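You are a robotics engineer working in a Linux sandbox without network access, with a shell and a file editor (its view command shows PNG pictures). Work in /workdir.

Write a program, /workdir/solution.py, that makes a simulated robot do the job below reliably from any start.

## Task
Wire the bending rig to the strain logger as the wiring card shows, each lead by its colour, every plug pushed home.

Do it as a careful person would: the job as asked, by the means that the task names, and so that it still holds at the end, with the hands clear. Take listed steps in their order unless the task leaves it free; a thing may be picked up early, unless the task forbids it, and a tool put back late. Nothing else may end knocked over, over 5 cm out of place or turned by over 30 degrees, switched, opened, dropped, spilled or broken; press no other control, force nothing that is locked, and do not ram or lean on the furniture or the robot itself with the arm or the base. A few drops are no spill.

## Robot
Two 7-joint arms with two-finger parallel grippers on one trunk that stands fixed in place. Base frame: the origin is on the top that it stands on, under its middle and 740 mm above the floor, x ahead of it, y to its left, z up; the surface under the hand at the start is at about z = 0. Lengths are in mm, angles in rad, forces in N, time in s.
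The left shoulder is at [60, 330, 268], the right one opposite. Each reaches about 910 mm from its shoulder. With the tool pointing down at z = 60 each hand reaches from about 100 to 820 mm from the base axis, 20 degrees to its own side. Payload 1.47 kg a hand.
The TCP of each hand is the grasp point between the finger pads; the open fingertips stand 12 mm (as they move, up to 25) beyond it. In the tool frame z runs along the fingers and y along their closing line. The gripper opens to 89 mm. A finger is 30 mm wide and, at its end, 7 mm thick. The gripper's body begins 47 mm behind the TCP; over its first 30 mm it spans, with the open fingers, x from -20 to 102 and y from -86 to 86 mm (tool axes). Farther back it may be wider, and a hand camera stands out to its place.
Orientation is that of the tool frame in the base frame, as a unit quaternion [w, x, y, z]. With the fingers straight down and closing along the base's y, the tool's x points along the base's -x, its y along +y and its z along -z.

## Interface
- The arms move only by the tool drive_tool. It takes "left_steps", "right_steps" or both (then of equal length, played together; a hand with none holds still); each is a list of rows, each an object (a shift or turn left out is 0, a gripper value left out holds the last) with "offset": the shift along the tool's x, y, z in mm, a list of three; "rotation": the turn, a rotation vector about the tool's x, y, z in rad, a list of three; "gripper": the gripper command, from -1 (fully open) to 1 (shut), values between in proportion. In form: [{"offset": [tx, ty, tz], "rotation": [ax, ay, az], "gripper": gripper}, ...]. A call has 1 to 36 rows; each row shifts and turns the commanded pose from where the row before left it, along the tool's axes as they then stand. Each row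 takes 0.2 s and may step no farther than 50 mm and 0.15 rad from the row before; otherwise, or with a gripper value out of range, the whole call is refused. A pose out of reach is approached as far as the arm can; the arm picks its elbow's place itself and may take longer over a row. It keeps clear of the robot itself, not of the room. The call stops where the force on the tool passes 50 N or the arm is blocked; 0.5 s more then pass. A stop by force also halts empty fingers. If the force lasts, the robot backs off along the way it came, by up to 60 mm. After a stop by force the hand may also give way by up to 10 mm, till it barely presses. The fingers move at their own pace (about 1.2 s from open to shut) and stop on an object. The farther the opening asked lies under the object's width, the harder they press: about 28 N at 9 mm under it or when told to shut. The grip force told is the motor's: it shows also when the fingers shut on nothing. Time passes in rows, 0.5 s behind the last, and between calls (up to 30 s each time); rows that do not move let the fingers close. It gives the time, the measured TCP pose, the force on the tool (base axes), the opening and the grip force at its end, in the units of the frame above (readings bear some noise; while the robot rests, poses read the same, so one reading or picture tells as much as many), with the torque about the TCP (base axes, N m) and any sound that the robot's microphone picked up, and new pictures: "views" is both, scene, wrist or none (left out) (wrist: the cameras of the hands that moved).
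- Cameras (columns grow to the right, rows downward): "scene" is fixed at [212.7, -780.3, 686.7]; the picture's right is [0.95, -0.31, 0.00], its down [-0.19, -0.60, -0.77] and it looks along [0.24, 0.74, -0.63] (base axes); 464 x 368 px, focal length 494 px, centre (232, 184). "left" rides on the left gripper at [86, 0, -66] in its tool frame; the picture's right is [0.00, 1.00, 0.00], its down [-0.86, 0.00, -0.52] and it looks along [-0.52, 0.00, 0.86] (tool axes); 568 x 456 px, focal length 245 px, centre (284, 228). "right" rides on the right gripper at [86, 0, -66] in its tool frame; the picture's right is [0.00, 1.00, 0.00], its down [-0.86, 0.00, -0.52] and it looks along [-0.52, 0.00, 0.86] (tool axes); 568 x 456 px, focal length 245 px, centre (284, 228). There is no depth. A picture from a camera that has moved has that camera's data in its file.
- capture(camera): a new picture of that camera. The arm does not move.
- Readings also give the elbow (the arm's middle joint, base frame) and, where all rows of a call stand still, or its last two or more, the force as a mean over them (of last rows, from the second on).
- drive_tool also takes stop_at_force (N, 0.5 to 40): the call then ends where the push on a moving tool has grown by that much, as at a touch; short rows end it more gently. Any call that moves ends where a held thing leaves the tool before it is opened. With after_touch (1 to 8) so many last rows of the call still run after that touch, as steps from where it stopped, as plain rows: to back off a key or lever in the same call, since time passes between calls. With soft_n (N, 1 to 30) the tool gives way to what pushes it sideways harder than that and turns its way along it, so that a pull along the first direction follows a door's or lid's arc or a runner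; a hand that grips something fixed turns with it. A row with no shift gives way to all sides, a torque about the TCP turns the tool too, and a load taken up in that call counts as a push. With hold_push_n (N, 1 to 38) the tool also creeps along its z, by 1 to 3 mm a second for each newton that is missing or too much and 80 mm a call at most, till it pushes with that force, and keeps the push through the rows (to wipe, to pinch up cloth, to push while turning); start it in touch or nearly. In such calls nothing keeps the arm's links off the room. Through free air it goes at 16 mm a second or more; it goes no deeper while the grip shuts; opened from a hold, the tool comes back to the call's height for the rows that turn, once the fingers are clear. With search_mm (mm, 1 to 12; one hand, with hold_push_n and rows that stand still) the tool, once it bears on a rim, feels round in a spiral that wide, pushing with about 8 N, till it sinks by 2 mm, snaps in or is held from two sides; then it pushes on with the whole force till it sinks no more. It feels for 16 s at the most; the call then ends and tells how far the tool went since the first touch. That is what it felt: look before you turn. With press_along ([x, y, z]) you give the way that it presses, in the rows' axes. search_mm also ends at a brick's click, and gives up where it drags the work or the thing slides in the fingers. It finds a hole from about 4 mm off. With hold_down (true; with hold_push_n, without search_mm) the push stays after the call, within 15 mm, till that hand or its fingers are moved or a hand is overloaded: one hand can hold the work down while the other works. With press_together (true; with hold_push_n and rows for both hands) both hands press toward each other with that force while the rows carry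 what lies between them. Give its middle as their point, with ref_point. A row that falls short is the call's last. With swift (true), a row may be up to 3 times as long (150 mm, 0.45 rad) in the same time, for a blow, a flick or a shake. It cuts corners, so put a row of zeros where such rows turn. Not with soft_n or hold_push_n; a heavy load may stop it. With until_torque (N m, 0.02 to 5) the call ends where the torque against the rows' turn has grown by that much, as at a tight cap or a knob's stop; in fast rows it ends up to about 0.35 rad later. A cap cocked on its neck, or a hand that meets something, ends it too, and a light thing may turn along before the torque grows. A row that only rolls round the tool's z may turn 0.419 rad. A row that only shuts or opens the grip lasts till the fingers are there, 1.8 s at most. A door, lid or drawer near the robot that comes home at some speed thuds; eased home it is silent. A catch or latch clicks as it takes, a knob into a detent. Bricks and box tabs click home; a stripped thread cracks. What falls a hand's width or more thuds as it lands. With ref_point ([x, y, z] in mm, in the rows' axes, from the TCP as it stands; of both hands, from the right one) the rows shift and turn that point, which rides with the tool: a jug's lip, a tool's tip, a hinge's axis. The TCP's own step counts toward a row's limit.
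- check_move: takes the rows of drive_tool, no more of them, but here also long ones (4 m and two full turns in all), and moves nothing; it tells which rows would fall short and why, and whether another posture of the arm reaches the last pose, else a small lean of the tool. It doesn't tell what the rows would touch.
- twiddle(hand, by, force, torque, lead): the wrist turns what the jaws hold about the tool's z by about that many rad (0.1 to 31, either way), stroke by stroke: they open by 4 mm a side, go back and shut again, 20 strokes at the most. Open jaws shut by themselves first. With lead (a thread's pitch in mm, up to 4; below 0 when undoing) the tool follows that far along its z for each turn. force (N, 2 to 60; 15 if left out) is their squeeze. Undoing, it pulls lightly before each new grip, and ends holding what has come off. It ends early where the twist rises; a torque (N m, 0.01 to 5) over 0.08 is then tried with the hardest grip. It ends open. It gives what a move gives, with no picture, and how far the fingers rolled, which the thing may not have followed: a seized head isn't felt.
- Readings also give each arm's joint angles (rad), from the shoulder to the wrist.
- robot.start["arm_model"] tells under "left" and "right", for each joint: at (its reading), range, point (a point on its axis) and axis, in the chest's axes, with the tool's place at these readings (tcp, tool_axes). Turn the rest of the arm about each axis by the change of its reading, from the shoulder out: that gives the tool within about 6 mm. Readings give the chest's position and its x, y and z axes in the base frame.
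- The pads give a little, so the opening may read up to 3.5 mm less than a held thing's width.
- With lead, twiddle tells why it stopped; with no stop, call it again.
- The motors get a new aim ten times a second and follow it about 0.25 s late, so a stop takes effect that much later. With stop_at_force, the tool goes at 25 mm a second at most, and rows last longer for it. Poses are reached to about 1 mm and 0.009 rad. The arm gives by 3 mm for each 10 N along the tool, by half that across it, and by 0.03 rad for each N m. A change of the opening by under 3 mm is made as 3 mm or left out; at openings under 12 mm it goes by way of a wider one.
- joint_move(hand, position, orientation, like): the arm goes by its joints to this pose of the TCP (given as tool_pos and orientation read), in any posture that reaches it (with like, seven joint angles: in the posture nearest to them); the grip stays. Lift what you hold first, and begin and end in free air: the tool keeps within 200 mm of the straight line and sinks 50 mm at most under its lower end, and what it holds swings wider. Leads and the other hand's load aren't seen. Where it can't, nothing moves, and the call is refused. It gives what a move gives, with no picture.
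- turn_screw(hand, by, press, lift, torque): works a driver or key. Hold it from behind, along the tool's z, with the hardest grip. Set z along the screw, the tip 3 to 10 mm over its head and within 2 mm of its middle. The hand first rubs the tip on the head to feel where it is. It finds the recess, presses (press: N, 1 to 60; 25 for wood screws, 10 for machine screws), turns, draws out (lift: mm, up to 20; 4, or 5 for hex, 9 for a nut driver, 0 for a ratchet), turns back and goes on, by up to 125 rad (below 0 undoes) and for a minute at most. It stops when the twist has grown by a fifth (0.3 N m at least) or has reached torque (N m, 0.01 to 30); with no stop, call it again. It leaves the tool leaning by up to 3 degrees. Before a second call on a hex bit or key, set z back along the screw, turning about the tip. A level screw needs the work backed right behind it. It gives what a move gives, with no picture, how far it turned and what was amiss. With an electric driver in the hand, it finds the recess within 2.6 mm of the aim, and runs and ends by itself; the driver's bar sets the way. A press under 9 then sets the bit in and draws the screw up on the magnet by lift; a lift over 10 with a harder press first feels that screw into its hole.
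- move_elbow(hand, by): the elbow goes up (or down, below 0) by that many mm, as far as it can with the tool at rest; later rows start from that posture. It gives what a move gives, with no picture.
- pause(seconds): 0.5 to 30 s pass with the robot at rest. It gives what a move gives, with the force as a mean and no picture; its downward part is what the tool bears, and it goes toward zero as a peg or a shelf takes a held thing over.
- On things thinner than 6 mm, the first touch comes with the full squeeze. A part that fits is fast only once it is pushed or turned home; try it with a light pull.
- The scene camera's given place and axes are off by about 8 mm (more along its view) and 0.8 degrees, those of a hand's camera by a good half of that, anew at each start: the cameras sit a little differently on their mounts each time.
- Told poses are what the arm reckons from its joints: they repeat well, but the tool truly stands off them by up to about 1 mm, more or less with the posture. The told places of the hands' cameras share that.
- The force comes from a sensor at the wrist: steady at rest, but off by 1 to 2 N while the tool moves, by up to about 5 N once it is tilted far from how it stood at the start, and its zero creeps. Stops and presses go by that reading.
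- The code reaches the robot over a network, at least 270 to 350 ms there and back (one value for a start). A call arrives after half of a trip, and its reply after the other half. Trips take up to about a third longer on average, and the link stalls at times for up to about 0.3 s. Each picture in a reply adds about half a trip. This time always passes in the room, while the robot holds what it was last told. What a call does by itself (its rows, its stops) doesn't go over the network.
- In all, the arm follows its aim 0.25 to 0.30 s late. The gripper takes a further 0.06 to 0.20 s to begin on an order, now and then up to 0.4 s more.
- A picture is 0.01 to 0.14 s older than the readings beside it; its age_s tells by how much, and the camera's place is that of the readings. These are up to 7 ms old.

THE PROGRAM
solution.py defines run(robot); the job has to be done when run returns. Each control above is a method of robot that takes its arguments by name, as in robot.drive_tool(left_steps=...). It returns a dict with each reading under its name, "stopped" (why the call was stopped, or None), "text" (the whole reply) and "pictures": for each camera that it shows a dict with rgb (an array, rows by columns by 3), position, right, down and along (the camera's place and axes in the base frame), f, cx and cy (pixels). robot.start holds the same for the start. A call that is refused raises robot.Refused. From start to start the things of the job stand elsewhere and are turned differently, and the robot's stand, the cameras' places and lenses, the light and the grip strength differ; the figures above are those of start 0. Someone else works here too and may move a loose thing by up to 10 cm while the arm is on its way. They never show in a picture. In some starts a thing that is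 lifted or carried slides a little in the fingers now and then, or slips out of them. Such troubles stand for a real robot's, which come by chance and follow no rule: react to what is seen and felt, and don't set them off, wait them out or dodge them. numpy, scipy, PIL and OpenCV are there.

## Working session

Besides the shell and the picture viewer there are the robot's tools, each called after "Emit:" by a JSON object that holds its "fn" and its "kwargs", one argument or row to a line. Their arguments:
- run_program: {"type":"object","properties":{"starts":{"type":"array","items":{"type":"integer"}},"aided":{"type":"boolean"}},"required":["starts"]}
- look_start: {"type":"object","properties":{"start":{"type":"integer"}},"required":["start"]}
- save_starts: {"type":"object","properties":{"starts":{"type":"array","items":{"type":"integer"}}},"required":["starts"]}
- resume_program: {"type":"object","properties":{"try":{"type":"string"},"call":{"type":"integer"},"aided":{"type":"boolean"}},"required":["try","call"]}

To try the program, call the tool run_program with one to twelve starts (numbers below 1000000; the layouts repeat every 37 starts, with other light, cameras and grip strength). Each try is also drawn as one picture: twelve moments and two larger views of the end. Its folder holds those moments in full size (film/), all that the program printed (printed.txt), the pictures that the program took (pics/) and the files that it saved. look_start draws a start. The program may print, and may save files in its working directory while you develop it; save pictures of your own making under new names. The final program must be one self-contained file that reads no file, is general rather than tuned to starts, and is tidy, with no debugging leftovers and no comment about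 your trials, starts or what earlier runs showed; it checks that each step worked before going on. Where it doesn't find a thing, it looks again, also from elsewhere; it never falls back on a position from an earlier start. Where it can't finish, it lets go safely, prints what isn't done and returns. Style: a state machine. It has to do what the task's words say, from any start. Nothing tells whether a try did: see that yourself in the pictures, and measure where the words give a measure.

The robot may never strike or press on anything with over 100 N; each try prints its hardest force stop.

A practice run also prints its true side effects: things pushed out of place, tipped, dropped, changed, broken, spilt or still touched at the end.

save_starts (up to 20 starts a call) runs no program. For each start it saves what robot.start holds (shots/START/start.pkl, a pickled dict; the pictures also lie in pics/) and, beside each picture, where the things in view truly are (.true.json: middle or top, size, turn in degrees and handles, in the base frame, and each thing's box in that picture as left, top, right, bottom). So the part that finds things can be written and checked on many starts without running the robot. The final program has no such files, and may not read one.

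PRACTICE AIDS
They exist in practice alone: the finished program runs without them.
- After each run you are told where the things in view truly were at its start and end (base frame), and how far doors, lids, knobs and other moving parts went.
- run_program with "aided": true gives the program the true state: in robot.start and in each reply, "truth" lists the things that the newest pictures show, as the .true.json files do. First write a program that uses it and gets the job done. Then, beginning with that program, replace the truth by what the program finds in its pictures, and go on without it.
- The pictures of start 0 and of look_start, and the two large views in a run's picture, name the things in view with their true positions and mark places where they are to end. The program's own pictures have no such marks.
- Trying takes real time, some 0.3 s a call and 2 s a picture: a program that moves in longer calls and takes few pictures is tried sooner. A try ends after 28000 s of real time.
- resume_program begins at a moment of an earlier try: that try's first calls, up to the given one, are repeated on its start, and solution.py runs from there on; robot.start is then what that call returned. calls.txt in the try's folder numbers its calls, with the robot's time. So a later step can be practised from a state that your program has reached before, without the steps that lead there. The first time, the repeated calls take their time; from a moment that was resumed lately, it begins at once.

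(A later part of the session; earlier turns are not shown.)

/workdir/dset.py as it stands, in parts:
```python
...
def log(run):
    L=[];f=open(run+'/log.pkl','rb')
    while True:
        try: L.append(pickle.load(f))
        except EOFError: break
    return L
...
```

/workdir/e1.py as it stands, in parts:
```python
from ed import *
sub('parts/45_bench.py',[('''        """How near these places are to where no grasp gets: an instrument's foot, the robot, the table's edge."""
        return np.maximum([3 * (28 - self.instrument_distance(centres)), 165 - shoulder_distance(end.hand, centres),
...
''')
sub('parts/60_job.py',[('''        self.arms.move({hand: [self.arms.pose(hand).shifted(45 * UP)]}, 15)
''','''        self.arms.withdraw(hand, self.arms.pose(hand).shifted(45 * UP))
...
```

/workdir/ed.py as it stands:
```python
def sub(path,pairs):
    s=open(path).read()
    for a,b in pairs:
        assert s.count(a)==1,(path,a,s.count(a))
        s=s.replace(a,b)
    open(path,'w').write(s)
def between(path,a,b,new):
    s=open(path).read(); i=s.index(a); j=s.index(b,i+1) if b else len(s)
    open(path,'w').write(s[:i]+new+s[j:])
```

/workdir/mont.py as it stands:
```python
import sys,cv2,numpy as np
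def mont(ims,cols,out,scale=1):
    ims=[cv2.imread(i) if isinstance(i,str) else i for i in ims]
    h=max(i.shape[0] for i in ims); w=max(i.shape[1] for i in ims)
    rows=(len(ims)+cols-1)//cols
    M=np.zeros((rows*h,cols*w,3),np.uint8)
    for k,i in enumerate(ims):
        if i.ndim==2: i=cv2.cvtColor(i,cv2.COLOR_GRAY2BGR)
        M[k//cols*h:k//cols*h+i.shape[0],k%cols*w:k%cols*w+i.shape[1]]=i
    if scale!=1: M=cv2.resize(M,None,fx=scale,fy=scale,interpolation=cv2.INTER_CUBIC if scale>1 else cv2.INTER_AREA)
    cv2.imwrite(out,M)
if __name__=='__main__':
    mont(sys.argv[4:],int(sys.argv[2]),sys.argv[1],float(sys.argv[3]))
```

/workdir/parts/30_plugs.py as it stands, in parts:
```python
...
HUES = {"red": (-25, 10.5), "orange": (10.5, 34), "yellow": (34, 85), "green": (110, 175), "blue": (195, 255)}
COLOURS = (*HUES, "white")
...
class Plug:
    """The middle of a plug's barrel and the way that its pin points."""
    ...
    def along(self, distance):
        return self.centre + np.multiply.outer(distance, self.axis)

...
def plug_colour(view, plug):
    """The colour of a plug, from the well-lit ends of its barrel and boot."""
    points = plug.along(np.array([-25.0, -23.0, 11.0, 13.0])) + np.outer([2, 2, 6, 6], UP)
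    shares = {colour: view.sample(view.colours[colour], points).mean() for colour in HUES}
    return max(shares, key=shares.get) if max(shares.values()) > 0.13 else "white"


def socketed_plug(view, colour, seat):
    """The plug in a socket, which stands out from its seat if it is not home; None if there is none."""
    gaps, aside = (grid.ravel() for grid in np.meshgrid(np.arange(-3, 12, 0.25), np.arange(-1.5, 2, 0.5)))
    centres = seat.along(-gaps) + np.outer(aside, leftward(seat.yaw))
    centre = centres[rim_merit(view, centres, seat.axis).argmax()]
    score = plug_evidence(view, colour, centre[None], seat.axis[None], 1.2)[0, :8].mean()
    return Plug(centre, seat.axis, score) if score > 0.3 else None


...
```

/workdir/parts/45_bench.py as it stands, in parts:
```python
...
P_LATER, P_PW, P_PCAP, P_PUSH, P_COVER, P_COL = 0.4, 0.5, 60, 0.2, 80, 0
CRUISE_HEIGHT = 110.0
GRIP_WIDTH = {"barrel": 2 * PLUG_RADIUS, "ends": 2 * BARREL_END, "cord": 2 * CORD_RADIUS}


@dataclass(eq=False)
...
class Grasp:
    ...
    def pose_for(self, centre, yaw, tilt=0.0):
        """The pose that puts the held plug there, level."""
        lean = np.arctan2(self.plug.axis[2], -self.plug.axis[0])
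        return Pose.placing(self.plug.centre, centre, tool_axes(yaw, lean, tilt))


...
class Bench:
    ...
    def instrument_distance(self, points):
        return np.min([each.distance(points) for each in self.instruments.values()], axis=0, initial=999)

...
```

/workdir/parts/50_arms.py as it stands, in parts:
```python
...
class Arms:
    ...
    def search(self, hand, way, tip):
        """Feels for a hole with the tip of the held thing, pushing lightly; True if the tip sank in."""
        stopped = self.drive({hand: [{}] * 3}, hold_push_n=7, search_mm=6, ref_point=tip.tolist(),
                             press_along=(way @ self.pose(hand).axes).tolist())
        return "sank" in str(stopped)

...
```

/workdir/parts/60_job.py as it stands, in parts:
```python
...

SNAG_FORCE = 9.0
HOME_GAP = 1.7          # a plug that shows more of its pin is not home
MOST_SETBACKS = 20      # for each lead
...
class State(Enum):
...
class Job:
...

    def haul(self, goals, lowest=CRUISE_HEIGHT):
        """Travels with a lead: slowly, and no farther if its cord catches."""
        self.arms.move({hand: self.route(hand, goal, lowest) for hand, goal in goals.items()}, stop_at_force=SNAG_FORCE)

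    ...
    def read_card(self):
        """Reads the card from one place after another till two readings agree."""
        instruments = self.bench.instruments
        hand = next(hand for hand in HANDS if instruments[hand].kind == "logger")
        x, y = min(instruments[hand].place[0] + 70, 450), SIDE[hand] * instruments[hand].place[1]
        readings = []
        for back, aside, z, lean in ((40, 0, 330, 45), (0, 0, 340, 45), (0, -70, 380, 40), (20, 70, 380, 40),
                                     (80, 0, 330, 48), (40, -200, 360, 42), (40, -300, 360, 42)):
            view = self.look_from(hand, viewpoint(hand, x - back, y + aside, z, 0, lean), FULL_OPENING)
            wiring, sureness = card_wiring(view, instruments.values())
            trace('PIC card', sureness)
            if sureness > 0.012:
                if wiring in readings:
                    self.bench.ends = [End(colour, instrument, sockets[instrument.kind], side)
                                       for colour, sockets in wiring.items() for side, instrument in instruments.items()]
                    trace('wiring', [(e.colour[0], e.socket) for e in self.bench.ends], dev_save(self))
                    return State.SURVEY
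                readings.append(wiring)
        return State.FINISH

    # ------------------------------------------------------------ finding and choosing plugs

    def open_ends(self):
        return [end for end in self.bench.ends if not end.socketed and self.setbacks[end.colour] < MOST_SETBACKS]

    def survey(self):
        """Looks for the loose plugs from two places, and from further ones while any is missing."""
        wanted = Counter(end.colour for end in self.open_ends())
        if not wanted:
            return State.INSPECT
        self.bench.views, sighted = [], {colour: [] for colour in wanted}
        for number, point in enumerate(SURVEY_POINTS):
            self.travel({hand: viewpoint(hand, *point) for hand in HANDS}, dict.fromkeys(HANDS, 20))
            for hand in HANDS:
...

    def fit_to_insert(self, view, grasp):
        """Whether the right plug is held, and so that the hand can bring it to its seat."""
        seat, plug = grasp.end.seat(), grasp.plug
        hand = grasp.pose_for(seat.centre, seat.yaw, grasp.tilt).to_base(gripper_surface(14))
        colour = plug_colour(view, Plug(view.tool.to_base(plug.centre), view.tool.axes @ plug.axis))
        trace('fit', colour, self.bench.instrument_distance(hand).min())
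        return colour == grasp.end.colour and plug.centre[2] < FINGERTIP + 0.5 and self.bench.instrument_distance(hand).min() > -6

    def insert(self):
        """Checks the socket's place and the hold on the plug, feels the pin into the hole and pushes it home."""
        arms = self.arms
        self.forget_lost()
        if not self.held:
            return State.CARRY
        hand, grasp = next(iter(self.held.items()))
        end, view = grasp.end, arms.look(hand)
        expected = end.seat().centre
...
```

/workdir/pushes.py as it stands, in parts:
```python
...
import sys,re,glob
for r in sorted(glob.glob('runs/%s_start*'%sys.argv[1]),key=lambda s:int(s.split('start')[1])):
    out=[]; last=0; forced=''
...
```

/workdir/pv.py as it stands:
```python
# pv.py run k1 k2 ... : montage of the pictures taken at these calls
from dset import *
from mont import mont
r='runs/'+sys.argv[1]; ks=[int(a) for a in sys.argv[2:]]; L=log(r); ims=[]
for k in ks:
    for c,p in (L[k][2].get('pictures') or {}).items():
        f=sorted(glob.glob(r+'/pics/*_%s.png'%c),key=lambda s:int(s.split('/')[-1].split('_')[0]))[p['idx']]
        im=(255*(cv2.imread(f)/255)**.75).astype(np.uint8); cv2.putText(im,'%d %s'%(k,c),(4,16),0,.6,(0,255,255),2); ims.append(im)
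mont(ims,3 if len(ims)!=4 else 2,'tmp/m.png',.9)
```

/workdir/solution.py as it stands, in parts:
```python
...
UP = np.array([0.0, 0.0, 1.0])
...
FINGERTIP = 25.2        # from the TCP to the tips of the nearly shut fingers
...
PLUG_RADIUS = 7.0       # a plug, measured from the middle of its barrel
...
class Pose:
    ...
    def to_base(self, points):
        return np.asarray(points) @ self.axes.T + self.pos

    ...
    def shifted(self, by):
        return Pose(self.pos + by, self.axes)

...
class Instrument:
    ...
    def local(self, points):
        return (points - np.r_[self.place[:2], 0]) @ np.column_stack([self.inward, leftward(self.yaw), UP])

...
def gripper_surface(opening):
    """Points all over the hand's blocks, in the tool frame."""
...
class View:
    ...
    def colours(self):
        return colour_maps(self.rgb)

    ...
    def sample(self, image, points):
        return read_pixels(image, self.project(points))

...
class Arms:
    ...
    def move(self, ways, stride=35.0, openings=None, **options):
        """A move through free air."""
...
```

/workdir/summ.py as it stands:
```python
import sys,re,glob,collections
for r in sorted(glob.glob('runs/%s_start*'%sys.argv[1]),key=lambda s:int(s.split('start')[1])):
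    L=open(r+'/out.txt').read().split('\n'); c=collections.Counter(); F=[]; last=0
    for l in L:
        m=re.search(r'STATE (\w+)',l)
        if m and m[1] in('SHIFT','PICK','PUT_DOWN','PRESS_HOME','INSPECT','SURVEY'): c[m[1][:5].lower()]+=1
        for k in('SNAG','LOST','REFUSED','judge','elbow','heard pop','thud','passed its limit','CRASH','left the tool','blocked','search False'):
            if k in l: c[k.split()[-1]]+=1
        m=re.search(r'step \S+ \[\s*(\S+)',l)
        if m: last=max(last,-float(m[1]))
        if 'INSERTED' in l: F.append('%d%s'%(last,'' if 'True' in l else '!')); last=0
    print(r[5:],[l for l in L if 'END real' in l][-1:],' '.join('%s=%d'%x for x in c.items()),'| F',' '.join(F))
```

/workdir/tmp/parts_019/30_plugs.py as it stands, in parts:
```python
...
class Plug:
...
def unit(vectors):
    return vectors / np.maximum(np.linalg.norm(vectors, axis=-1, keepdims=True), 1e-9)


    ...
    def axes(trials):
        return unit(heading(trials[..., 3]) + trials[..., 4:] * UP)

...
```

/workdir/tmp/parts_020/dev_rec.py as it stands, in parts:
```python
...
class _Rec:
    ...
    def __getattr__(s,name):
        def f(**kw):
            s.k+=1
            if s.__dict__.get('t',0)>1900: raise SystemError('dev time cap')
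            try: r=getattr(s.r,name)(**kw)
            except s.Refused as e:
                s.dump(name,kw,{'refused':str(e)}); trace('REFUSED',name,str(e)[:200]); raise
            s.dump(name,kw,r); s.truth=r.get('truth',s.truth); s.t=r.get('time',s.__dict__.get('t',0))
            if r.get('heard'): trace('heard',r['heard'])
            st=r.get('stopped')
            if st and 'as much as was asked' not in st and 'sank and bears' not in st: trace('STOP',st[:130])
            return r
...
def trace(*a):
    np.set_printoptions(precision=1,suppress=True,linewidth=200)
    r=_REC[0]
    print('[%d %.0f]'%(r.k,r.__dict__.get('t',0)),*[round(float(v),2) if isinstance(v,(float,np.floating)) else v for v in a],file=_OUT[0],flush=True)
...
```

```bash
cd /workdir && cat > e2.py <<'E'
from ed import *
sub('parts/30_plugs.py',[('''def socketed_plug(''','''def fouled(view, colour, plug):
    """Whether the cord of another lead lies across a held plug's barrel."""
    across = np.linspace(-5, 5, 9)[:, None]
    top = (plug.along(np.linspace(-14, 13, 19))[:, None] + across * view.tool.axes[:, 1]
           - np.sqrt(PLUG_RADIUS ** 2 - across ** 2) * view.tool.axes[:, 2])
    shown = {hue: view.sample(view.colours[hue], top) > 0.22 for hue in HUES}
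    rgb = view.sample(view.rgb, top)
    level = rgb.mean(axis=-1)
    shown["white"] = (np.ptp(rgb, axis=-1) < 0.22 * rgb.max(axis=-1)) & (level > 1.3 * np.median(level))
    return any(shown[other].mean() > 0.15 for other in COLOURS if other != colour)


def socketed_plug(''')])
between('parts/60_job.py','''    def fit_to_insert''','''    def insert(self)''','''    def fit_to_insert(self, view, grasp):
        """Whether the right plug is held, with no other cord, and so that the hand can bring it to its seat."""
        seat, colour = grasp.end.seat(), grasp.end.colour
        hand = grasp.pose_for(seat.centre, seat.yaw, grasp.tilt).to_base(gripper_surface(14))
        plug = Plug(view.tool.to_base(grasp.plug.centre), view.tool.axes @ grasp.plug.axis)
        trace('fit', plug_colour(view, plug), fouled(view, colour, plug), self.bench.instrument_distance(hand).min())
        return (plug_colour(view, plug) == colour and not fouled(view, colour, plug)
                and grasp.plug.centre[2] < FINGERTIP + 0.5 and self.bench.instrument_distance(hand).min() > -6)

''')
sub('parts/60_job.py',[('''    def haul(self, goals, lowest=CRUISE_HEIGHT):''','''    def haul(self, goals, lowest=HAUL_HEIGHT):'''),
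('''SNAG_FORCE = 9.0
''','''CRUISE_HEIGHT = 110.0
HAUL_HEIGHT = 85.0
SNAG_FORCE = 9.0
'''),
('''                return State.SURVEY
        return State.CARRY

    # ------------------------------------------------------------ plugging in
''','''                return State.SURVEY
        self.draw_clear()
        return State.CARRY

    def draw_clear(self):
        """Brings plugs that lay beside an instrument out in front of it, so that they need not be lifted over it."""
        back = {hand: max(grasp.end.instrument.local(grasp.spot)[0] + 55, 0) * -grasp.end.instrument.inward
                for hand, grasp in self.held.items()}
        if np.any(list(back.values())):
            trace('draw clear', back)
            lifted = {hand: grasp.pose.shifted(45 * UP) for hand, grasp in self.held.items()}
            middle = np.mean([lifted[hand].pos + back[hand] for hand in back], axis=0)
            self.arms.move({hand: [pose, pose.shifted(back[hand] + 10 * unit(middle - pose.pos))]
                            for hand, pose in lifted.items()}, stop_at_force=SNAG_FORCE)

    # ------------------------------------------------------------ plugging in
''')])
sub('parts/45_bench.py',[('CRUISE_HEIGHT = 110.0\n','')])
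E
python3 e2.py; ./build.sh; python3 lint.py solution.py; sed -i 's/>1900: raise/>2600: raise/' parts/dev_rec.py; ./build.sh; cp solution.py tmp/sol_026.py; rm -rf tmp/parts_026; cp -r parts tmp/parts_026
```

```text
undefined {}
unused []
unknown attr set()
```

Emit:
{"fn": "run_program", "kwargs": {
  "starts": [3,13,23,0,1,5,8,12,15,16],
  "aided": true
}}

```text
start 3: the program ran to its end; ended at 1384 s after 655 calls; force stops 0; side effects: none; picture: runs/026_start3/film.png
truly, at the start (base frame, mm): green lead middle [371.0, -7.0, 3.0]; green plug middle [373.0, 258.0, 7.0], turned -1.0 degrees; green plug middle [368.0, -272.0, 7.0], turned -1.0 degrees; red lead middle [178.0, 181.0, 3.0]; red plug middle [178.0, 446.0, 7.0], turned 0.0 degrees; red plug middle [180.0, -84.0, 7.0], turned -1.0 degrees; yellow lead middle [350.0, 100.0, 3.0]; yellow plug middle [350.0, 365.0, 7.0], turned -180.0 degrees; yellow plug middle [350.0, -165.0, 7.0], turned 0.0 degrees; blue lead middle [255.0, 91.0, 3.0]; blue plug middle [258.0, 356.0, 7.0], turned -1.0 degrees; blue plug middle [250.0, -174.0, 7.0], turned 179.0 degrees; white lead middle [315.0, 60.0, 3.0]; white plug middle [320.0, 325.0, 7.0], turned 180.0 degrees; white plug middle [308.0, -205.0, 7.0], turned 179.0 degrees; orange lead middle [195.0, 28.0, 3.0]
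truly, at the end (base frame, mm): green lead middle [306.0, 200.0, 20.0]; green plug middle [415.0, 377.0, 40.0], turned 90.0 degrees; green plug middle [408.0, 12.0, 40.0], turned 142.0 degrees; red lead middle [293.0, 201.0, 20.0]; red plug middle [417.0, 333.0, 40.0], turned 91.0 degrees; red plug middle [417.0, 55.0, 40.0], turned -94.0 degrees; yellow lead middle [301.0, 116.0, 16.0]; yellow plug middle [418.0, 289.0, 40.0], turned 90.0 degrees; yellow plug middle [391.0, -75.0, 40.0], turned 81.0 degrees; blue lead middle [286.0, 117.0, 16.0]; blue plug middle [420.0, 245.0, 40.0], turned -37.0 degrees; blue plug middle [401.0, -32.0, 40.0], turned -111.0 degrees; white lead middle [294.0, 31.0, 17.0]; white plug middle [422.0, 201.0, 40.0], turned 56.0 degrees; white plug middle [375.0, -161.0, 40.0], turned 146.0 degrees; orange lead middle [277.0, 31.0, 18.0]

start 13: the program ran to its end; ended at 2033 s after 1003 calls; force stops 1, the hardest at 57 N; side effects: none; picture: runs/026_start13/film.png
truly, at the start (base frame, mm): green lead middle [237.0, -133.0, 3.0]; green plug middle [243.0, 132.0, 7.0], turned -1.0 degrees; green plug middle [232.0, -398.0, 7.0], turned -2.0 degrees; red lead middle [148.0, 38.0, 5.0]; red plug middle [224.0, 292.0, 7.0], turned -17.0 degrees; yellow lead middle [318.0, -154.0, 3.0]; yellow plug middle [301.0, 111.0, 7.0], turned -176.0 degrees; yellow plug middle [337.0, -418.0, 7.0], turned 4.0 degrees; blue lead middle [217.0, -47.0, 3.0]; blue plug middle [220.0, 217.0, 7.0], turned -3.0 degrees; blue plug middle [213.0, -312.0, 7.0], turned 179.0 degrees; white lead middle [272.0, -22.0, 3.0]; white plug middle [283.0, 243.0, 7.0], turned 178.0 degrees; white plug middle [260.0, -286.0, 7.0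], turned 178.0 degrees; orange lead middle [168.0, -107.0, 5.0]; orange plug middle [166.0, 158.0, 7.0], turned 0.0 degrees
truly, at the end (base frame, mm): green lead middle [236.0, 28.0, 19.0]; green plug middle [320.0, 223.0, 40.0], turned -75.0 degrees; green plug middle [352.0, -138.0, 40.0], turned 121.0 degrees; red lead middle [222.0, 17.0, 20.0]; red plug middle [321.0, 180.0, 40.0], turned -86.0 degrees; red plug middle [355.0, -95.0, 40.0], turned -93.0 degrees; yellow lead middle [235.0, -48.0, 16.0]; yellow plug middle [323.0, 136.0, 40.0], turned 91.0 degrees; yellow plug middle [349.0, -226.0, 40.0], turned 93.0 degrees; blue lead middle [220.0, -25.0, 17.0]; blue plug middle [326.0, 92.0, 40.0], turned -82.0 degrees; blue plug middle [351.0, -182.0, 40.0], turned -95.0 degrees; white lead middle [234.0, -134.0, 16.0]; white plug middle [328.0, 48.0, 40.0], turned 87.0 degrees; white plug middle [344.0, -314.0, 40.0], turned 88.0 degrees; orange lead middle [223.0, -106.0, 26.0]

start 23: the program ran to its end; ended at 1607 s after 788 calls; force stops 2, the hardest at 259 N; side effects: none; picture: runs/026_start23/film.png
truly, at the start (base frame, mm): green lead middle [246.0, -144.0, 3.0]; green plug middle [284.0, 117.0, 7.0], turned -180.0 degrees; green plug middle [206.0, -406.0, 7.0], turned -9.0 degrees; red lead middle [222.0, 47.0, 3.0]; red plug middle [191.0, -216.0, 7.0], turned -8.0 degrees; yellow lead middle [327.0, -28.0, 4.0]; yellow plug middle [280.0, 232.0, 7.0], turned 9.0 degrees; yellow plug middle [359.0, -290.0, 7.0], turned -171.0 degrees; blue lead middle [263.0, -171.0, 4.0]; blue plug middle [237.0, 91.0, 7.0], turned 4.0 degrees; blue plug middle [259.0, -434.0, 7.0], turned -180.0 degrees; white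 lead middle [310.0, -69.0, 3.0]; white plug middle [330.0, 189.0, 7.0], turned -167.0 degrees; white plug middle [285.0, -330.0, 7.0], turned -3.0 degrees; orange lead middle [189.0, -38.0, 3.0]; orange plug middle [221.0, 225.0, 7.0], turned -13.0 degrees
truly, at the end (base frame, mm): green lead middle [286.0, 5.0, 22.0]; green plug middle [368.0, 209.0, 40.0], turned 89.0 degrees; green plug middle [390.0, -149.0, 40.0], turned -89.0 degrees; red lead middle [266.0, 21.0, 18.0]; red plug middle [370.0, 166.0, 40.0], turned 94.0 degrees; red plug middle [388.0, -105.0, 40.0], turned 92.0 degrees; yellow lead middle [284.0, -54.0, 15.0]; yellow plug middle [375.0, 122.0, 40.0], turned 91.0 degrees; yellow plug middle [392.0, -237.0, 40.0], turned 93.0 degrees; blue lead middle [263.0, -44.0, 16.0]; blue plug middle [377.0, 78.0, 40.0], turned -83.0 degrees; blue plug middle [390.0, -193.0, 40.0], turned -92.0 degrees; white lead middle [285.0, -146.0, 15.0]; white plug middle [381.0, 34.0, 40.0], turned 75.0 degrees; white plug middle [395.0, -325.0, 40.0], turned 93.0 degrees; orange lead middle [283.0, -113.0, 20.0]

start 0: the program ran to its end; ended at 1465 s after 702 calls; force stops 0; side effects: none; picture: runs/026_start0/film.png
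truly, at the start (base frame, mm): green lead middle [332.0, 32.0, 3.0]; green plug middle [333.0, 297.0, 7.0], turned 0.0 degrees; green plug middle [332.0, -233.0, 7.0], turned -1.0 degrees; red lead middle [221.0, 2.0, 3.0]; red plug middle [225.0, 267.0, 7.0], turned -1.0 degrees; red plug middle [219.0, -263.0, 7.0], turned -2.0 degrees; yellow lead middle [411.0, 5.0, 3.0]; yellow plug middle [422.0, 270.0, 7.0], turned 178.0 degrees; yellow plug middle [403.0, -260.0, 7.0], turned -2.0 degrees; blue lead middle [306.0, -39.0, 3.0]; blue plug middle [309.0, 226.0, 7.0], turned -1.0 degrees; blue plug middle [301.0, -304.0, 7.0], turned 179.0 degrees; white lead middle [372.0, -27.0, 3.0]; white plug middle [372.0, 238.0, 7.0], turned -179.0 degrees; white plug middle [371.0, -292.0, 7.0], turned -180.0 degrees; orange lead middle [261.0, -12.0, 3.0]
truly, at the end (base frame, mm): green lead middle [334.0, 89.0, 17.0]; green plug middle [446.0, 268.0, 40.0], turned 89.0 degrees; green plug middle [426.0, -95.0, 40.0], turned 88.0 degrees; red lead middle [314.0, 91.0, 19.0]; red plug middle [446.0, 224.0, 41.0], turned 94.0 degrees; red plug middle [430.0, -51.0, 40.0], turned 89.0 degrees; yellow lead middle [333.0, 6.0, 15.0]; yellow plug middle [445.0, 180.0, 40.0], turned 87.0 degrees; yellow plug middle [420.0, -183.0, 40.0], turned 88.0 degrees; blue lead middle [315.0, -2.0, 15.0]; blue plug middle [444.0, 137.0, 40.0], turned -87.0 degrees; blue plug middle [424.0, -139.0, 40.0], turned -99.0 degrees; white lead middle [338.0, -96.0, 18.0]; white plug middle [444.0, 93.0, 40.0], turned -91.0 degrees; white plug middle [415.0, -271.0, 40.0], turned -94.0 degrees; orange lead middle [306.0, -84.0, 17.0]

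start 1: the program ran to its end; ended at 1056 s after 515 calls; force stops 0; side effects: none; picture: runs/026_start1/film.png
truly, at the start (base frame, mm): green lead middle [412.0, 132.0, 4.0]; green plug middle [345.0, 384.0, 7.0], turned 6.0 degrees; green plug middle [449.0, -120.0, 7.0], turned 164.0 degrees; red lead middle [170.0, -58.0, 3.0]; red plug middle [194.0, 206.0, 7.0], turned -5.0 degrees; red plug middle [146.0, -321.0, 7.0], turned -6.0 degrees; yellow lead middle [380.0, -17.0, 4.0]; yellow plug middle [386.0, 237.0, 7.0], turned 158.0 degrees; yellow plug middle [434.0, -275.0, 7.0], turned 6.0 degrees; blue lead middle [287.0, -33.0, 3.0]; blue plug middle [302.0, 232.0, 7.0], turned -4.0 degrees; blue plug middle [269.0, -297.0, 7.0], turned 176.0 degrees; white lead middle [405.0, -20.0, 3.0]; white plug middle [418.0, 240.0, 7.0], turned 7.0 degrees; white plug middle [396.0, -282.0, 7.0], turned -179.0 degrees; orange lead middle [266.0, 95.0, 3.0]
truly, at the end (base frame, mm): green lead middle [369.0, 134.0, 15.0]; green plug middle [473.0, 312.0, 40.0], turned -81.0 degrees; green plug middle [468.0, -49.0, 40.0], turned -97.0 degrees; red lead middle [356.0, 117.0, 20.0]; red plug middle [470.0, 268.0, 40.0], turned -93.0 degrees; red plug middle [471.0, -5.0, 40.0], turned -94.0 degrees; yellow lead middle [363.0, 46.0, 20.0]; yellow plug middle [468.0, 224.0, 40.0], turned -93.0 degrees; yellow plug middle [463.0, -137.0, 40.0], turned -93.0 degrees; blue lead middle [343.0, 53.0, 17.0]; blue plug middle [466.0, 181.0, 40.0], turned -91.0 degrees; blue plug middle [466.0, -93.0, 40.0], turned -95.0 degrees; white lead middle [360.0, -34.0, 14.0]; white plug middle [463.0, 137.0, 40.0], turned -85.0 degrees; white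 plug middle [458.0, -225.0, 40.0], turned 95.0 degrees; orange lead middle [336.0, -39.0, 17.0]

start 5: the program ran to its end; ended at 1854 s after 922 calls; force stops 0; side effects: none; picture: runs/026_start5/film.png
truly, at the start (base frame, mm): green lead middle [334.0, -13.0, 4.0]; green plug middle [336.0, 252.0, 7.0], turned -170.0 degrees; green plug middle [333.0, -278.0, 7.0], turned 2.0 degrees; red lead middle [200.0, -48.0, 3.0]; red plug middle [182.0, -312.0, 7.0], turned -5.0 degrees; yellow lead middle [329.0, -119.0, 3.0]; yellow plug middle [400.0, 136.0, 7.0], turned 164.0 degrees; yellow plug middle [260.0, -375.0, 7.0], turned -14.0 degrees; blue lead middle [297.0, -20.0, 4.0]; blue plug middle [296.0, 245.0, 7.0], turned 0.0 degrees; blue plug middle [296.0, -285.0, 7.0], turned -178.0 degrees; white lead middle [382.0, -90.0, 4.0]; white plug middle [352.0, 173.0, 7.0], turned -175.0 degrees; white plug middle [414.0, -354.0, 7.0], turned 6.0 degrees; orange lead middle [315.0, 85.0, 3.0]; orange plug middle [356.0, 347.0, 7.0], turned -7.0 degrees
truly, at the end (base frame, mm): green lead middle [364.0, 88.0, 17.0]; green plug middle [435.0, 260.0, 40.0], turned 90.0 degrees; green plug middle [441.0, -90.0, 40.0], turned 90.0 degrees; red lead middle [312.0, 84.0, 17.0]; red plug middle [434.0, 216.0, 40.0], turned 89.0 degrees; red plug middle [440.0, -46.0, 40.0], turned 92.0 degrees; yellow lead middle [332.0, 2.0, 16.0]; yellow plug middle [434.0, 172.0, 40.0], turned 81.0 degrees; yellow plug middle [438.0, -178.0, 40.0], turned 96.0 degrees; blue lead middle [365.0, 2.0, 16.0]; blue plug middle [436.0, 128.0, 40.0], turned 89.0 degrees; blue plug middle [440.0, -134.0, 40.0], turned 90.0 degrees; white lead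 middle [353.0, -103.0, 17.0]; white plug middle [433.0, 84.0, 40.0], turned -86.0 degrees; white plug middle [437.0, -266.0, 40.0], turned -97.0 degrees; orange lead middle [399.0, -33.0, 27.0]
Not done: the white lead is not home in socket 5 of the rig.

start 8: the program ran to its end; ended at 855 s after 439 calls; force stops 0; side effects: none; picture: runs/026_start8/film.png
truly, at the start (base frame, mm): green lead middle [288.0, -160.0, 3.0]; green plug middle [342.0, 98.0, 7.0], turned 178.0 degrees; green plug middle [229.0, -417.0, 7.0], turned -13.0 degrees; red lead middle [252.0, 53.0, 3.0]; red plug middle [297.0, 314.0, 7.0], turned -10.0 degrees; red plug middle [207.0, -208.0, 7.0], turned -11.0 degrees; yellow lead middle [397.0, -176.0, 3.0]; yellow plug middle [429.0, 85.0, 7.0], turned -177.0 degrees; yellow plug middle [359.0, -436.0, 7.0], turned -179.0 degrees; blue lead middle [309.0, -56.0, 5.0]; blue plug middle [298.0, 206.0, 7.0], turned -8.0 degrees; blue plug middle [297.0, -318.0, 7.0], turned 173.0 degrees; white lead middle [379.0, 6.0, 3.0]; white plug middle [391.0, 268.0, 7.0], turned 179.0 degrees; white plug middle [430.0, -246.0, 7.0], turned -146.0 degrees; orange lead middle [301.0, 39.0, 3.0]
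truly, at the end (base frame, mm): green lead middle [360.0, 43.0, 21.0]; green plug middle [467.0, 229.0, 40.0], turned 83.0 degrees; green plug middle [453.0, -142.0, 40.0], turned 99.0 degrees; red lead middle [338.0, 45.0, 18.0]; red plug middle [465.0, 184.0, 40.0], turned 91.0 degrees; red plug middle [452.0, -98.0, 40.0], turned 93.0 degrees; yellow lead middle [363.0, -44.0, 17.0]; yellow plug middle [463.0, 141.0, 40.0], turned 7.0 degrees; yellow plug middle [457.0, -230.0, 40.0], turned 101.0 degrees; blue lead middle [343.0, -43.0, 17.0]; blue plug middle [463.0, 97.0, 40.0], turned -90.0 degrees; blue plug middle [455.0, -186.0, 40.0], turned -91.0 degrees; white lead middle [362.0, -134.0, 17.0]; white plug middle [461.0, 53.0, 40.0], turned -92.0 degrees; white plug middle [459.0, -318.0, 40.0], turned -88.0 degrees; orange lead middle [342.0, -137.0, 16.0]

start 12: the program ran to its end; ended at 951 s after 479 calls; force stops 0; side effects: none; picture: runs/026_start12/film.png
truly, at the start (base frame, mm): green lead middle [298.0, -137.0, 3.0]; green plug middle [334.0, 125.0, 7.0], turned -8.0 degrees; green plug middle [261.0, -399.0, 7.0], turned -8.0 degrees; red lead middle [219.0, -83.0, 4.0]; red plug middle [216.0, 172.0, 7.0], turned 161.0 degrees; red plug middle [221.0, -342.0, 7.0], turned -10.0 degrees; yellow lead middle [431.0, -46.0, 3.0]; yellow plug middle [451.0, 219.0, 7.0], turned 176.0 degrees; yellow plug middle [413.0, -310.0, 7.0], turned -5.0 degrees; blue lead middle [375.0, -201.0, 4.0]; blue plug middle [423.0, 41.0, 7.0], turned 19.0 degrees; blue plug middle [307.0, -446.0, 7.0], turned -178.0 degrees; white lead middle [367.0, -83.0, 3.0]; white plug middle [386.0, 171.0, 7.0], turned 163.0 degrees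; white plug middle [372.0, -335.0, 7.0], turned -23.0 degrees; orange lead middle [222.0, -30.0, 3.0]
truly, at the end (base frame, mm): green lead middle [354.0, 41.0, 18.0]; green plug middle [465.0, 220.0, 40.0], turned -57.0 degrees; green plug middle [454.0, -143.0, 40.0], turned 94.0 degrees; red lead middle [349.0, 10.0, 22.0]; red plug middle [467.0, 176.0, 40.0], turned 96.0 degrees; red plug middle [460.0, -99.0, 40.0], turned 81.0 degrees; yellow lead middle [358.0, -49.0, 16.0]; yellow plug middle [471.0, 132.0, 40.0], turned 93.0 degrees; yellow plug middle [442.0, -230.0, 40.0], turned 84.0 degrees; blue lead middle [346.0, -64.0, 15.0]; blue plug middle [475.0, 88.0, 40.0], turned -82.0 degrees; blue plug middle [447.0, -186.0, 40.0], turned -101.0 degrees; white lead middle [350.0, -119.0, 17.0]; white plug middle [477.0, 44.0, 40.0], turned 91.0 degrees; white plug middle [429.0, -317.0, 40.0], turned 84.0 degrees; orange lead middle [347.0, -97.0, 21.0]

start 15: the program ran to its end; ended at 1085 s after 521 calls; force stops 0; side effects: none; picture: runs/026_start15/film.png
truly, at the start (base frame, mm): green lead middle [333.0, 141.0, 3.0]; green plug middle [334.0, 406.0, 7.0], turned 0.0 degrees; green plug middle [332.0, -124.0, 7.0], turned -1.0 degrees; red lead middle [230.0, 3.0, 4.0]; red plug middle [191.0, 246.0, 7.0], turned 160.0 degrees; red plug middle [287.0, -247.0, 7.0], turned -1.0 degrees; yellow lead middle [401.0, 63.0, 3.0]; yellow plug middle [405.0, 328.0, 7.0], turned 180.0 degrees; yellow plug middle [398.0, -202.0, 7.0], turned -1.0 degrees; blue lead middle [298.0, 80.0, 3.0]; blue plug middle [296.0, 345.0, 7.0], turned 0.0 degrees; blue plug middle [296.0, -185.0, 7.0], turned -180.0 degrees; white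 lead middle [367.0, 108.0, 3.0]; white plug middle [366.0, 373.0, 7.0], turned -180.0 degrees; white plug middle [366.0, -157.0, 7.0], turned -180.0 degrees; orange lead middle [226.0, 80.0, 3.0]
truly, at the end (base frame, mm): green lead middle [344.0, 183.0, 17.0]; green plug middle [460.0, 371.0, 40.0], turned 92.0 degrees; green plug middle [429.0, 14.0, 40.0], turned -101.0 degrees; red lead middle [323.0, 200.0, 17.0]; red plug middle [463.0, 328.0, 40.0], turned -80.0 degrees; red plug middle [432.0, 58.0, 40.0], turned -98.0 degrees; yellow lead middle [342.0, 114.0, 17.0]; yellow plug middle [466.0, 284.0, 40.0], turned 93.0 degrees; yellow plug middle [421.0, -74.0, 40.0], turned 87.0 degrees; blue lead middle [334.0, 105.0, 18.0]; blue plug middle [469.0, 240.0, 40.0], turned 90.0 degrees; blue plug middle [426.0, -30.0, 40.0], turned 117.0 degrees; white lead middle [341.0, 37.0, 17.0]; white plug middle [472.0, 196.0, 40.0], turned -58.0 degrees; white plug middle [414.0, -161.0, 40.0], turned -97.0 degrees; orange lead middle [321.0, 30.0, 22.0]

start 16: the program ran to its end; ended at 883 s after 452 calls; force stops 0; side effects: none; picture: runs/026_start16/film.png
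truly, at the start (base frame, mm): green lead middle [354.0, 82.0, 3.0]; green plug middle [393.0, 343.0, 7.0], turned 174.0 degrees; green plug middle [334.0, -181.0, 7.0], turned -1.0 degrees; red lead middle [245.0, 76.0, 3.0]; red plug middle [262.0, 341.0, 7.0], turned -4.0 degrees; red plug middle [228.0, -188.0, 7.0], turned -5.0 degrees; yellow lead middle [407.0, 0.0, 3.0]; yellow plug middle [403.0, 265.0, 7.0], turned -179.0 degrees; yellow plug middle [412.0, -265.0, 7.0], turned 1.0 degrees; blue lead middle [300.0, -76.0, 3.0]; blue plug middle [290.0, 189.0, 7.0], turned 2.0 degrees; blue plug middle [307.0, -340.0, 7.0], turned -178.0 degrees; white lead middle [391.0, -86.0, 5.0]; white plug middle [368.0, 168.0, 11.0], turned -158.0 degrees; white plug middle [372.0, -347.0, 7.0], turned 2.0 degrees; orange lead middle [193.0, -128.0, 3.0]
truly, at the end (base frame, mm): green lead middle [350.0, 96.0, 17.0]; green plug middle [458.0, 274.0, 40.0], turned 78.0 degrees; green plug middle [443.0, -90.0, 40.0], turned -150.0 degrees; red lead middle [327.0, 104.0, 19.0]; red plug middle [451.0, 231.0, 40.0], turned 80.0 degrees; red plug middle [446.0, -47.0, 40.0], turned -101.0 degrees; yellow lead middle [342.0, 14.0, 17.0]; yellow plug middle [443.0, 187.0, 40.0], turned 79.0 degrees; yellow plug middle [433.0, -178.0, 40.0], turned 86.0 degrees; blue lead middle [314.0, 15.0, 16.0]; blue plug middle [434.0, 144.0, 40.0], turned -98.0 degrees; blue plug middle [437.0, -134.0, 40.0], turned -100.0 degrees; white lead middle [331.0, -73.0, 17.0]; white plug middle [428.0, 101.0, 40.0], turned -123.0 degrees; white plug middle [424.0, -265.0, 40.0], turned -91.0 degrees; orange lead middle [302.0, -74.0, 16.0]
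```

```bash
cd /workdir; python3 summ.py 026; grep -n "passed its limit\|STOP" runs/026_start23/out.txt | cut -c1-200
```

```text
026_start0 ['[702 1465] END real 2527 cpu 68'] surve=21 shift=14 pick=6 False=1 press=2 elbow=2 inspe=1 | F 13 11 12 15 18 13 22! 0 17 13 10 26!
026_start1 ['[515 1056] END real 1873 cpu 42'] surve=13 shift=6 elbow=6 pick=6 press=2 inspe=1 | F 19 13 10 13 24! 12 20 23 9 12 13 17!
026_start3 ['[655 1384] END real 2228 cpu 54'] surve=17 elbow=8 shift=10 pick=6 press=4 inspe=1 | F 13 23! 27! 13! 21 20 20 19 19 21 15 18!
026_start5 ['[922 1854] END real 3216 cpu 89'] surve=27 pick=6 shift=19 press=8 tool=1 inspe=2 judge=2 | F 20 18 17 9 12 26! 22! 0 38 22! 10 11
026_start8 ['[439 854] END real 1608 cpu 30'] surve=10 shift=3 pick=6 press=2 elbow=2 inspe=1 | F 12 24! 18 11 9 14 16 9 15 19 12 24!
026_start12 ['[479 951] END real 1792 cpu 37'] surve=12 shift=5 pick=6 False=1 press=1 inspe=1 | F 20 19 16 11 16 20 22! 17 12 16 23 13
026_start13 ['[1003 2033] END real 3219 cpu 94'] surve=32 shift=21 elbow=14 pick=10 press=6 limit=2 inspe=1 | F 24! 22! 17 15 23! 23! 26 16 20! 0 26 24!
026_start15 ['[521 1085] END real 1945 cpu 39'] surve=12 shift=5 pick=6 False=3 press=3 inspe=1 | F 15 10 20 20 25! 22! 23! 17 20 9 21 11
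026_start16 ['[452 882] END real 1534 cpu 33'] surve=10 shift=3 pick=6 press=3 elbow=2 inspe=1 | F 25! 0 19 21 23! 18 19 0 19 23! 16 16
026_start23 ['[788 1606] END real 2815 cpu 70'] surve=24 shift=17 pick=6 press=3 elbow=2 limit=2 False=1 inspe=1 | F 15 15 25! 9 30 10 19 23! 20 9 17 20!
604:[747 1530] STOP stopped in row 3 (right hand): the force on the tool passed its limit at 259 N (the readings are from after the stop); the command
610:[754 1539] STOP stopped in row 3 (right hand): the force on the tool passed its limit at 74 N (the readings are from after the stop); the commande
```

```bash
cd /workdir && sed -n 580,640p runs/026_start23/out.txt | cut -c1-230; grep -n "^74[0-9]\|^75[0-6]" runs/026_start23/calls.txt | cut -c1-200
```

```text
[719 1456] down green left barrel cost 3.05 touched True off [ 1.6 -0.6  3.5] [0.8 1.4 1.1]
[721 1459] gap 13.9 [-1.   0.9  0.3] 30.2
[723 1460] PIC close green right [(array([ 2. , -0.5]), -1, 81)]
[725 1467] down green right barrel cost 0.0 touched True off [-0.2 -0.3 -0.2] [0.9 0.3 0.2]
[727 1470] gap 13.9 [ 0.9  0.3 -0.4] 27.3
[728 1471] STATE CARRY
[729 1471] tilt green left 0.0 [  0.  -5. -10.]
[730 1471] tilt green right 0.0 [ 0.  5. -5.]
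[731 1488] STATE INSERT
[732 1488] PIC held green left track True [ 0.6 -0.2  0. ] hold [-6.6  0.  23.7] seen [-6.4 -0.  23.8] 4.2 0.52 gap 13.9 TRUE [-6.2  1.  23.7] 90
[732 1488] fit green False 6.12
[734 1500] search True gap 5.56 astray 1.43 [-1.2 -0.3 -0.6]
[735 1502]   step 0.1 [-5.2 -0.3  0.2]
[736 1503]   step 0.21 [-10.2  -1.    2.6]
[737 1505]   step 0.8 [-13.9  -1.9   1.2]
[738 1506]   step 1.61 [-16.6  -0.7   1.1]
[739 1508]   step 2.9 [-17.4  -2.3  -0.9]
[740 1509] heard snap
[740 1509]   step 5.7 [-16.5  -1.3  -1.6]
[741 1510] INSERTED green left True [-3.4  0.9 -4.6]
[743 1514] STATE CARRY
[744 1516] STATE INSERT
[745 1516] PIC held green right track True [-0.8  0.8  0. ] hold [-6.5  0.  20.8] seen [-5.9 -0.1 21.1] 5.02 0.52 gap 13.9 TRUE [-6.4 -0.8 21.1] 90
[745 1516] fit green False 2.1
[747 1530] STOP stopped in row 3 (right hand): the force on the tool passed its limit at 259 N (the readings are from after the stop); the command
[747 1530] search False gap 2.65 astray 7.86 [  4.6   3.7 -11. ]
[750 1534] nudge [-1.7 -9.6  0.9]
[751 1535]   step 0.09 [-12.1  -2.6   9.2]
[752 1537]   step 0.4 [-20.9  -6.4  13.4]
[753 1538]   step 0.61 [ -7.    6.2 -10.7]
[754 1539] STOP stopped in row 3 (right hand): the force on the tool passed its limit at 74 N (the readings are from after the stop); the commande
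[754 1539]   step 1.39 [ 0.1  0.4 -1.8]
[755 1541] INSERTED green right False [ 1.4  0.7 -1.9]
[757 1544] STATE CARRY
[757 1544] STATE PRESS_HOME
[759 1546] PIC press green right 4.25
[762 1554] boot gap 8.0 [-0.2  0.6 -0.6]
[766 1566] STEADY 55 [ 5.   0.5 -1. ] [-3.6  7.1 24.2]
[767 1568]   step -0.0 [-3.3  0.7 -0.8]
[768 1569]   step 0.1 [-8.1  1.3  0.1]
[769 1570]   step -0.01 [-13.2   1.1  -0.7]
[770 1572]   step 0.09 [-17.6   0.5   0.5]
[771 1573]   step 0.48 [-19.6   1.1  -1.9]
[772 1575]   step 0.59 [-25.7   1.4   0.5]
[773 1576] heard snap
[773 1576]   step 5.1 [-22.2   0.9  -0.5]
[774 1578] PRESSED green right True 22.19
[777 1584] STATE CARRY
[777 1584] STATE SURVEY
[777 1584] STATE INSPECT
[779 1588] PIC inspect left True
[779 1588]   seat green True -0.0 0.64
[779 1588]   seat red True 0.75 0.81
[779 1588]   seat yellow True -0.25 0.8
[782 1593] PIC inspect left True
[782 1593]   seat blue True 0.75 0.77
[782 1593]   seat white True 0.0 0.79
[782 1593]   seat orange True -0.25 0.82
[785 1601] PIC inspect right True
[785 1601]   seat red True 0.0 0.77
[785 1601]   seat green True -0.5 0.73
740:740 1509.0 s drive_tool
741:741 1510.5 s drive_tool
742:742 1512.6 s drive_tool
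743:743 1514.1 s drive_tool
744:744 1515.8 s drive_tool
745:745 1516.1 s capture
746:746 1518.8 s drive_tool
747:747 1529.9 s drive_tool
748:748 1531.2 s drive_tool
749:749 1532.5 s drive_tool
750:750 1533.8 s drive_tool
751:751 1535.2 s drive_tool
752:752 1536.7 s drive_tool
753:753 1538.1 s drive_tool
754:754 1539.4 s drive_tool
755:755 1540.9 s drive_tool
756:756 1542.5 s drive_tool
```

```bash
cd /workdir && cat > lk.py <<'E'
import pickle,sys,numpy as np
np.set_printoptions(precision=2,suppress=True,linewidth=200)
def load(r):
    f=open(r+'/log.pkl','rb'); L=[]
    while True:
        try: L.append(pickle.load(f))
        except Exception: return L
if __name__=='__main__':
    L=load('runs/'+sys.argv[1]); h=sys.argv[2]
    for k in range(int(sys.argv[3]),int(sys.argv[4])+1):
        n,kw,r=L[k]
        if h+'_tool_pos' not in r: print(k,n); continue
        print(k,n,{a:b for a,b in kw.items() if 'steps' not in a and a not in('ref_point','press_along')},r['time'],'pos',r[h+'_tool_pos'],'F',r[h+'_ft_force'],'T',r[h+'_wrist_torque'],'gap',r[h+'_finger_gap'],'q',r[h+'_joint angles'] if len(sys.argv)>5 else '',(r['stopped'] or '')[:600])
E
python3 lk.py 026_start23 right 744 755 q; python3 pv.py 026_start23 745 759 785
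```

```text
744 drive_tool {'stop_at_force': 9.0} 1515.8 pos [344.7, -142.9, 109.5] F [0.9, 0.2, -1.0] T [-0.02, 0.18, -0.02] gap 13.9 q [1.571, -0.471, -1.007, 2.679, -0.644, 0.782, -2.033] 
745 capture
746 drive_tool {} 1518.8 pos [368.3, -142.4, 61.0] F [1.0, 0.0, -0.7] T [0.0, 0.21, -0.01] gap 13.9 q [1.789, -0.194, -1.292, 2.681, -0.501, 0.487, -2.18] 
747 drive_tool {'hold_push_n': 7, 'search_mm': 6} 1529.9 pos [385.3, -148.5, 55.0] F [4.6, 3.7, -11.0] T [-0.01, 0.4, 0.07] gap 13.6 q [1.991, -0.077, -1.504, 2.651, -0.204, 0.442, -2.466] stopped in row 3 (right hand): the force on the tool passed its limit at 259 N (the readings are from after the stop); the commanded pose is now the measured one
748 drive_tool {} 1531.2 pos [385.2, -148.1, 54.4] F [3.1, -2.3, -8.5] T [0.01, 0.25, -0.02] gap 13.6 q [2.005, -0.066, -1.517, 2.653, -0.192, 0.436, -2.466] 
749 drive_tool {} 1532.5 pos [384.9, -149.0, 55.4] F [4.8, 7.3, -9.4] T [0.09, 0.32, 0.16] gap 13.6 q [1.969, -0.086, -1.489, 2.653, -0.218, 0.44, -2.466] 
750 drive_tool {} 1533.8 pos [384.9, -148.7, 55.3] F [2.6, 2.3, -4.3] T [0.0, 0.27, 0.04] gap 13.6 q [1.979, -0.077, -1.494, 2.651, -0.206, 0.442, -2.466] 
751 drive_tool {} 1535.2 pos [385.0, -148.4, 54.7] F [-12.2, -2.3, 9.2] T [-0.03, 0.14, -0.04] gap 13.6 q [2.023, -0.059, -1.531, 2.649, -0.173, 0.443, -2.489] 
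752 drive_tool {} 1536.7 pos [385.3, -148.6, 54.4] F [-21.0, -5.9, 13.4] T [0.32, -0.07, 0.03] gap 13.6 q [2.011, -0.065, -1.524, 2.653, -0.178, 0.433, -2.492] 
753 drive_tool {} 1538.1 pos [385.5, -149.0, 54.9] F [-6.9, 6.4, -10.7] T [0.24, 0.19, 0.28] gap 13.6 q [2.0, -0.07, -1.515, 2.649, -0.185, 0.443, -2.498] 
754 drive_tool {} 1539.4 pos [386.3, -148.4, 54.8] F [0.1, 0.4, -1.8] T [0.1, -0.01, 0.06] gap 13.6 q [2.011, -0.077, -1.527, 2.651, -0.208, 0.435, -2.478] stopped in row 3 (right hand): the force on the tool passed its limit at 74 N (the readings are from after the stop); the commanded pose is now the measured one
755 drive_tool {} 1540.9 pos [386.2, -148.4, 54.8] F [1.4, 0.7, -1.9] T [-0.02, 0.19, 0.0] gap 13.6 q [2.014, -0.077, -1.532, 2.651, -0.206, 0.435, -2.482] 
```

View /workdir/tmp/m.png

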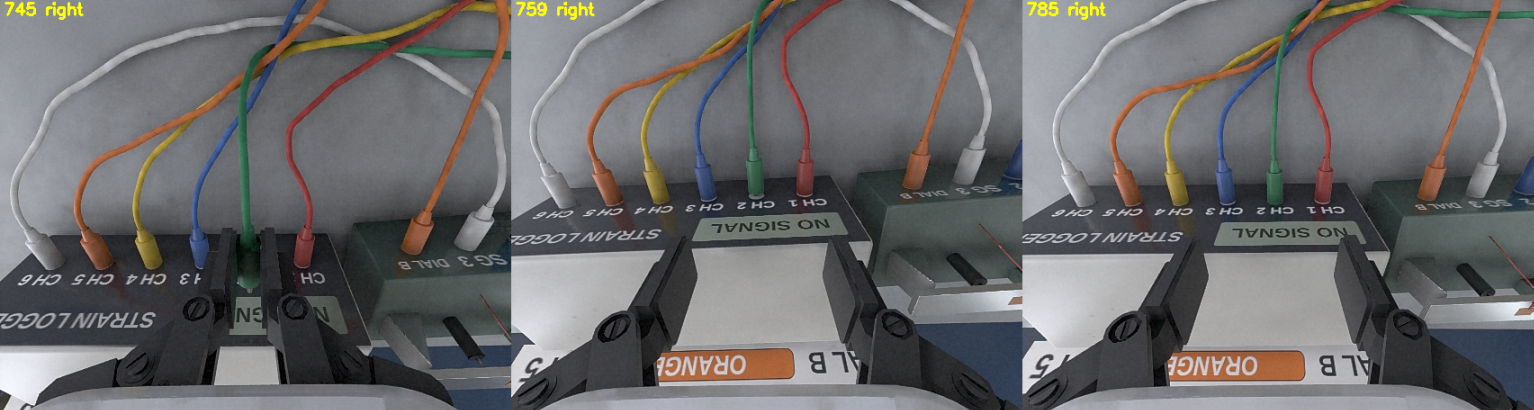

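```bash
cd /workdir && cat > t_search.py <<'E'
from lk import *
import glob,re,collections
R=[]
for r in sorted(sum([glob.glob('runs/%s_start*'%a) for a in sys.argv[1:]],[])):
    L=load(r); out={int(l[1:].split()[0]):l for l in open(r+'/out.txt') if '] search' in l}
    for k,(n,kw,rep) in enumerate(L):
        if 'search_mm' in kw and k in out:
            h='left' if 'left_steps' in kw else 'right'; p=L[k-1][2]
            m=re.search(r'gap (\S+) astray (\S+)',out[k])
            R.append((r[5:].replace('_start','_'),k,h[0],round(rep['time']-p['time'],1),np.array(rep[h+'_tool_pos'])-p[h+'_tool_pos'],float(m[1]),float(m[2]),rep['stopped'],rep.get('heard')))
C=collections.defaultdict(list)
for x in R: C[re.sub(r'[\d.]+','#',str(x[7]).replace('left','H').replace('right','H'))].append(x)
for key,X in C.items():
    print(len(X),key[:420]); 
    print('   time',np.percentile([x[3] for x in X],[0,25,50,75,100]),'gap',np.percentile([x[5] for x in X],[0,25,50,75,100]),'astray',np.percentile([x[6] for x in X],[0,25,50,75,90,100]))
    if len(X)<16:
        for x in X: print('     ',*x[:7],re.findall(r'[\d.]+ [mN]',str(x[7])),x[8])
    else: print('   went',np.histogram([float(re.findall(r'([\d.]+) mm',x[7])[0]) for x in X],np.arange(0,16))[0])
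E
python3 t_search.py 020 026
```

```text
226 stopped in row # (H hand): it sank and bears again, or is held from two sides; the commanded pose is now the measured one
   time [ 3.1   7.    8.35 10.1  16.5 ] gap [-1.29  3.25  4.26  5.03 11.4 ] astray [0.05 0.4  0.62 0.84 1.1  5.12]Traceback (most recent call last):
  File "/workdir/t_search.py", line 18, in <module>
    else: print('   went',np.histogram([float(re.findall(r'([\d.]+) mm',x[7])[0]) for x in X],np.arange(0,16))[0])
                                              ~~~~~~~~~~~~~~~~~~~~~~~~~~~~~~~^^^
IndexError: list index out of range
```

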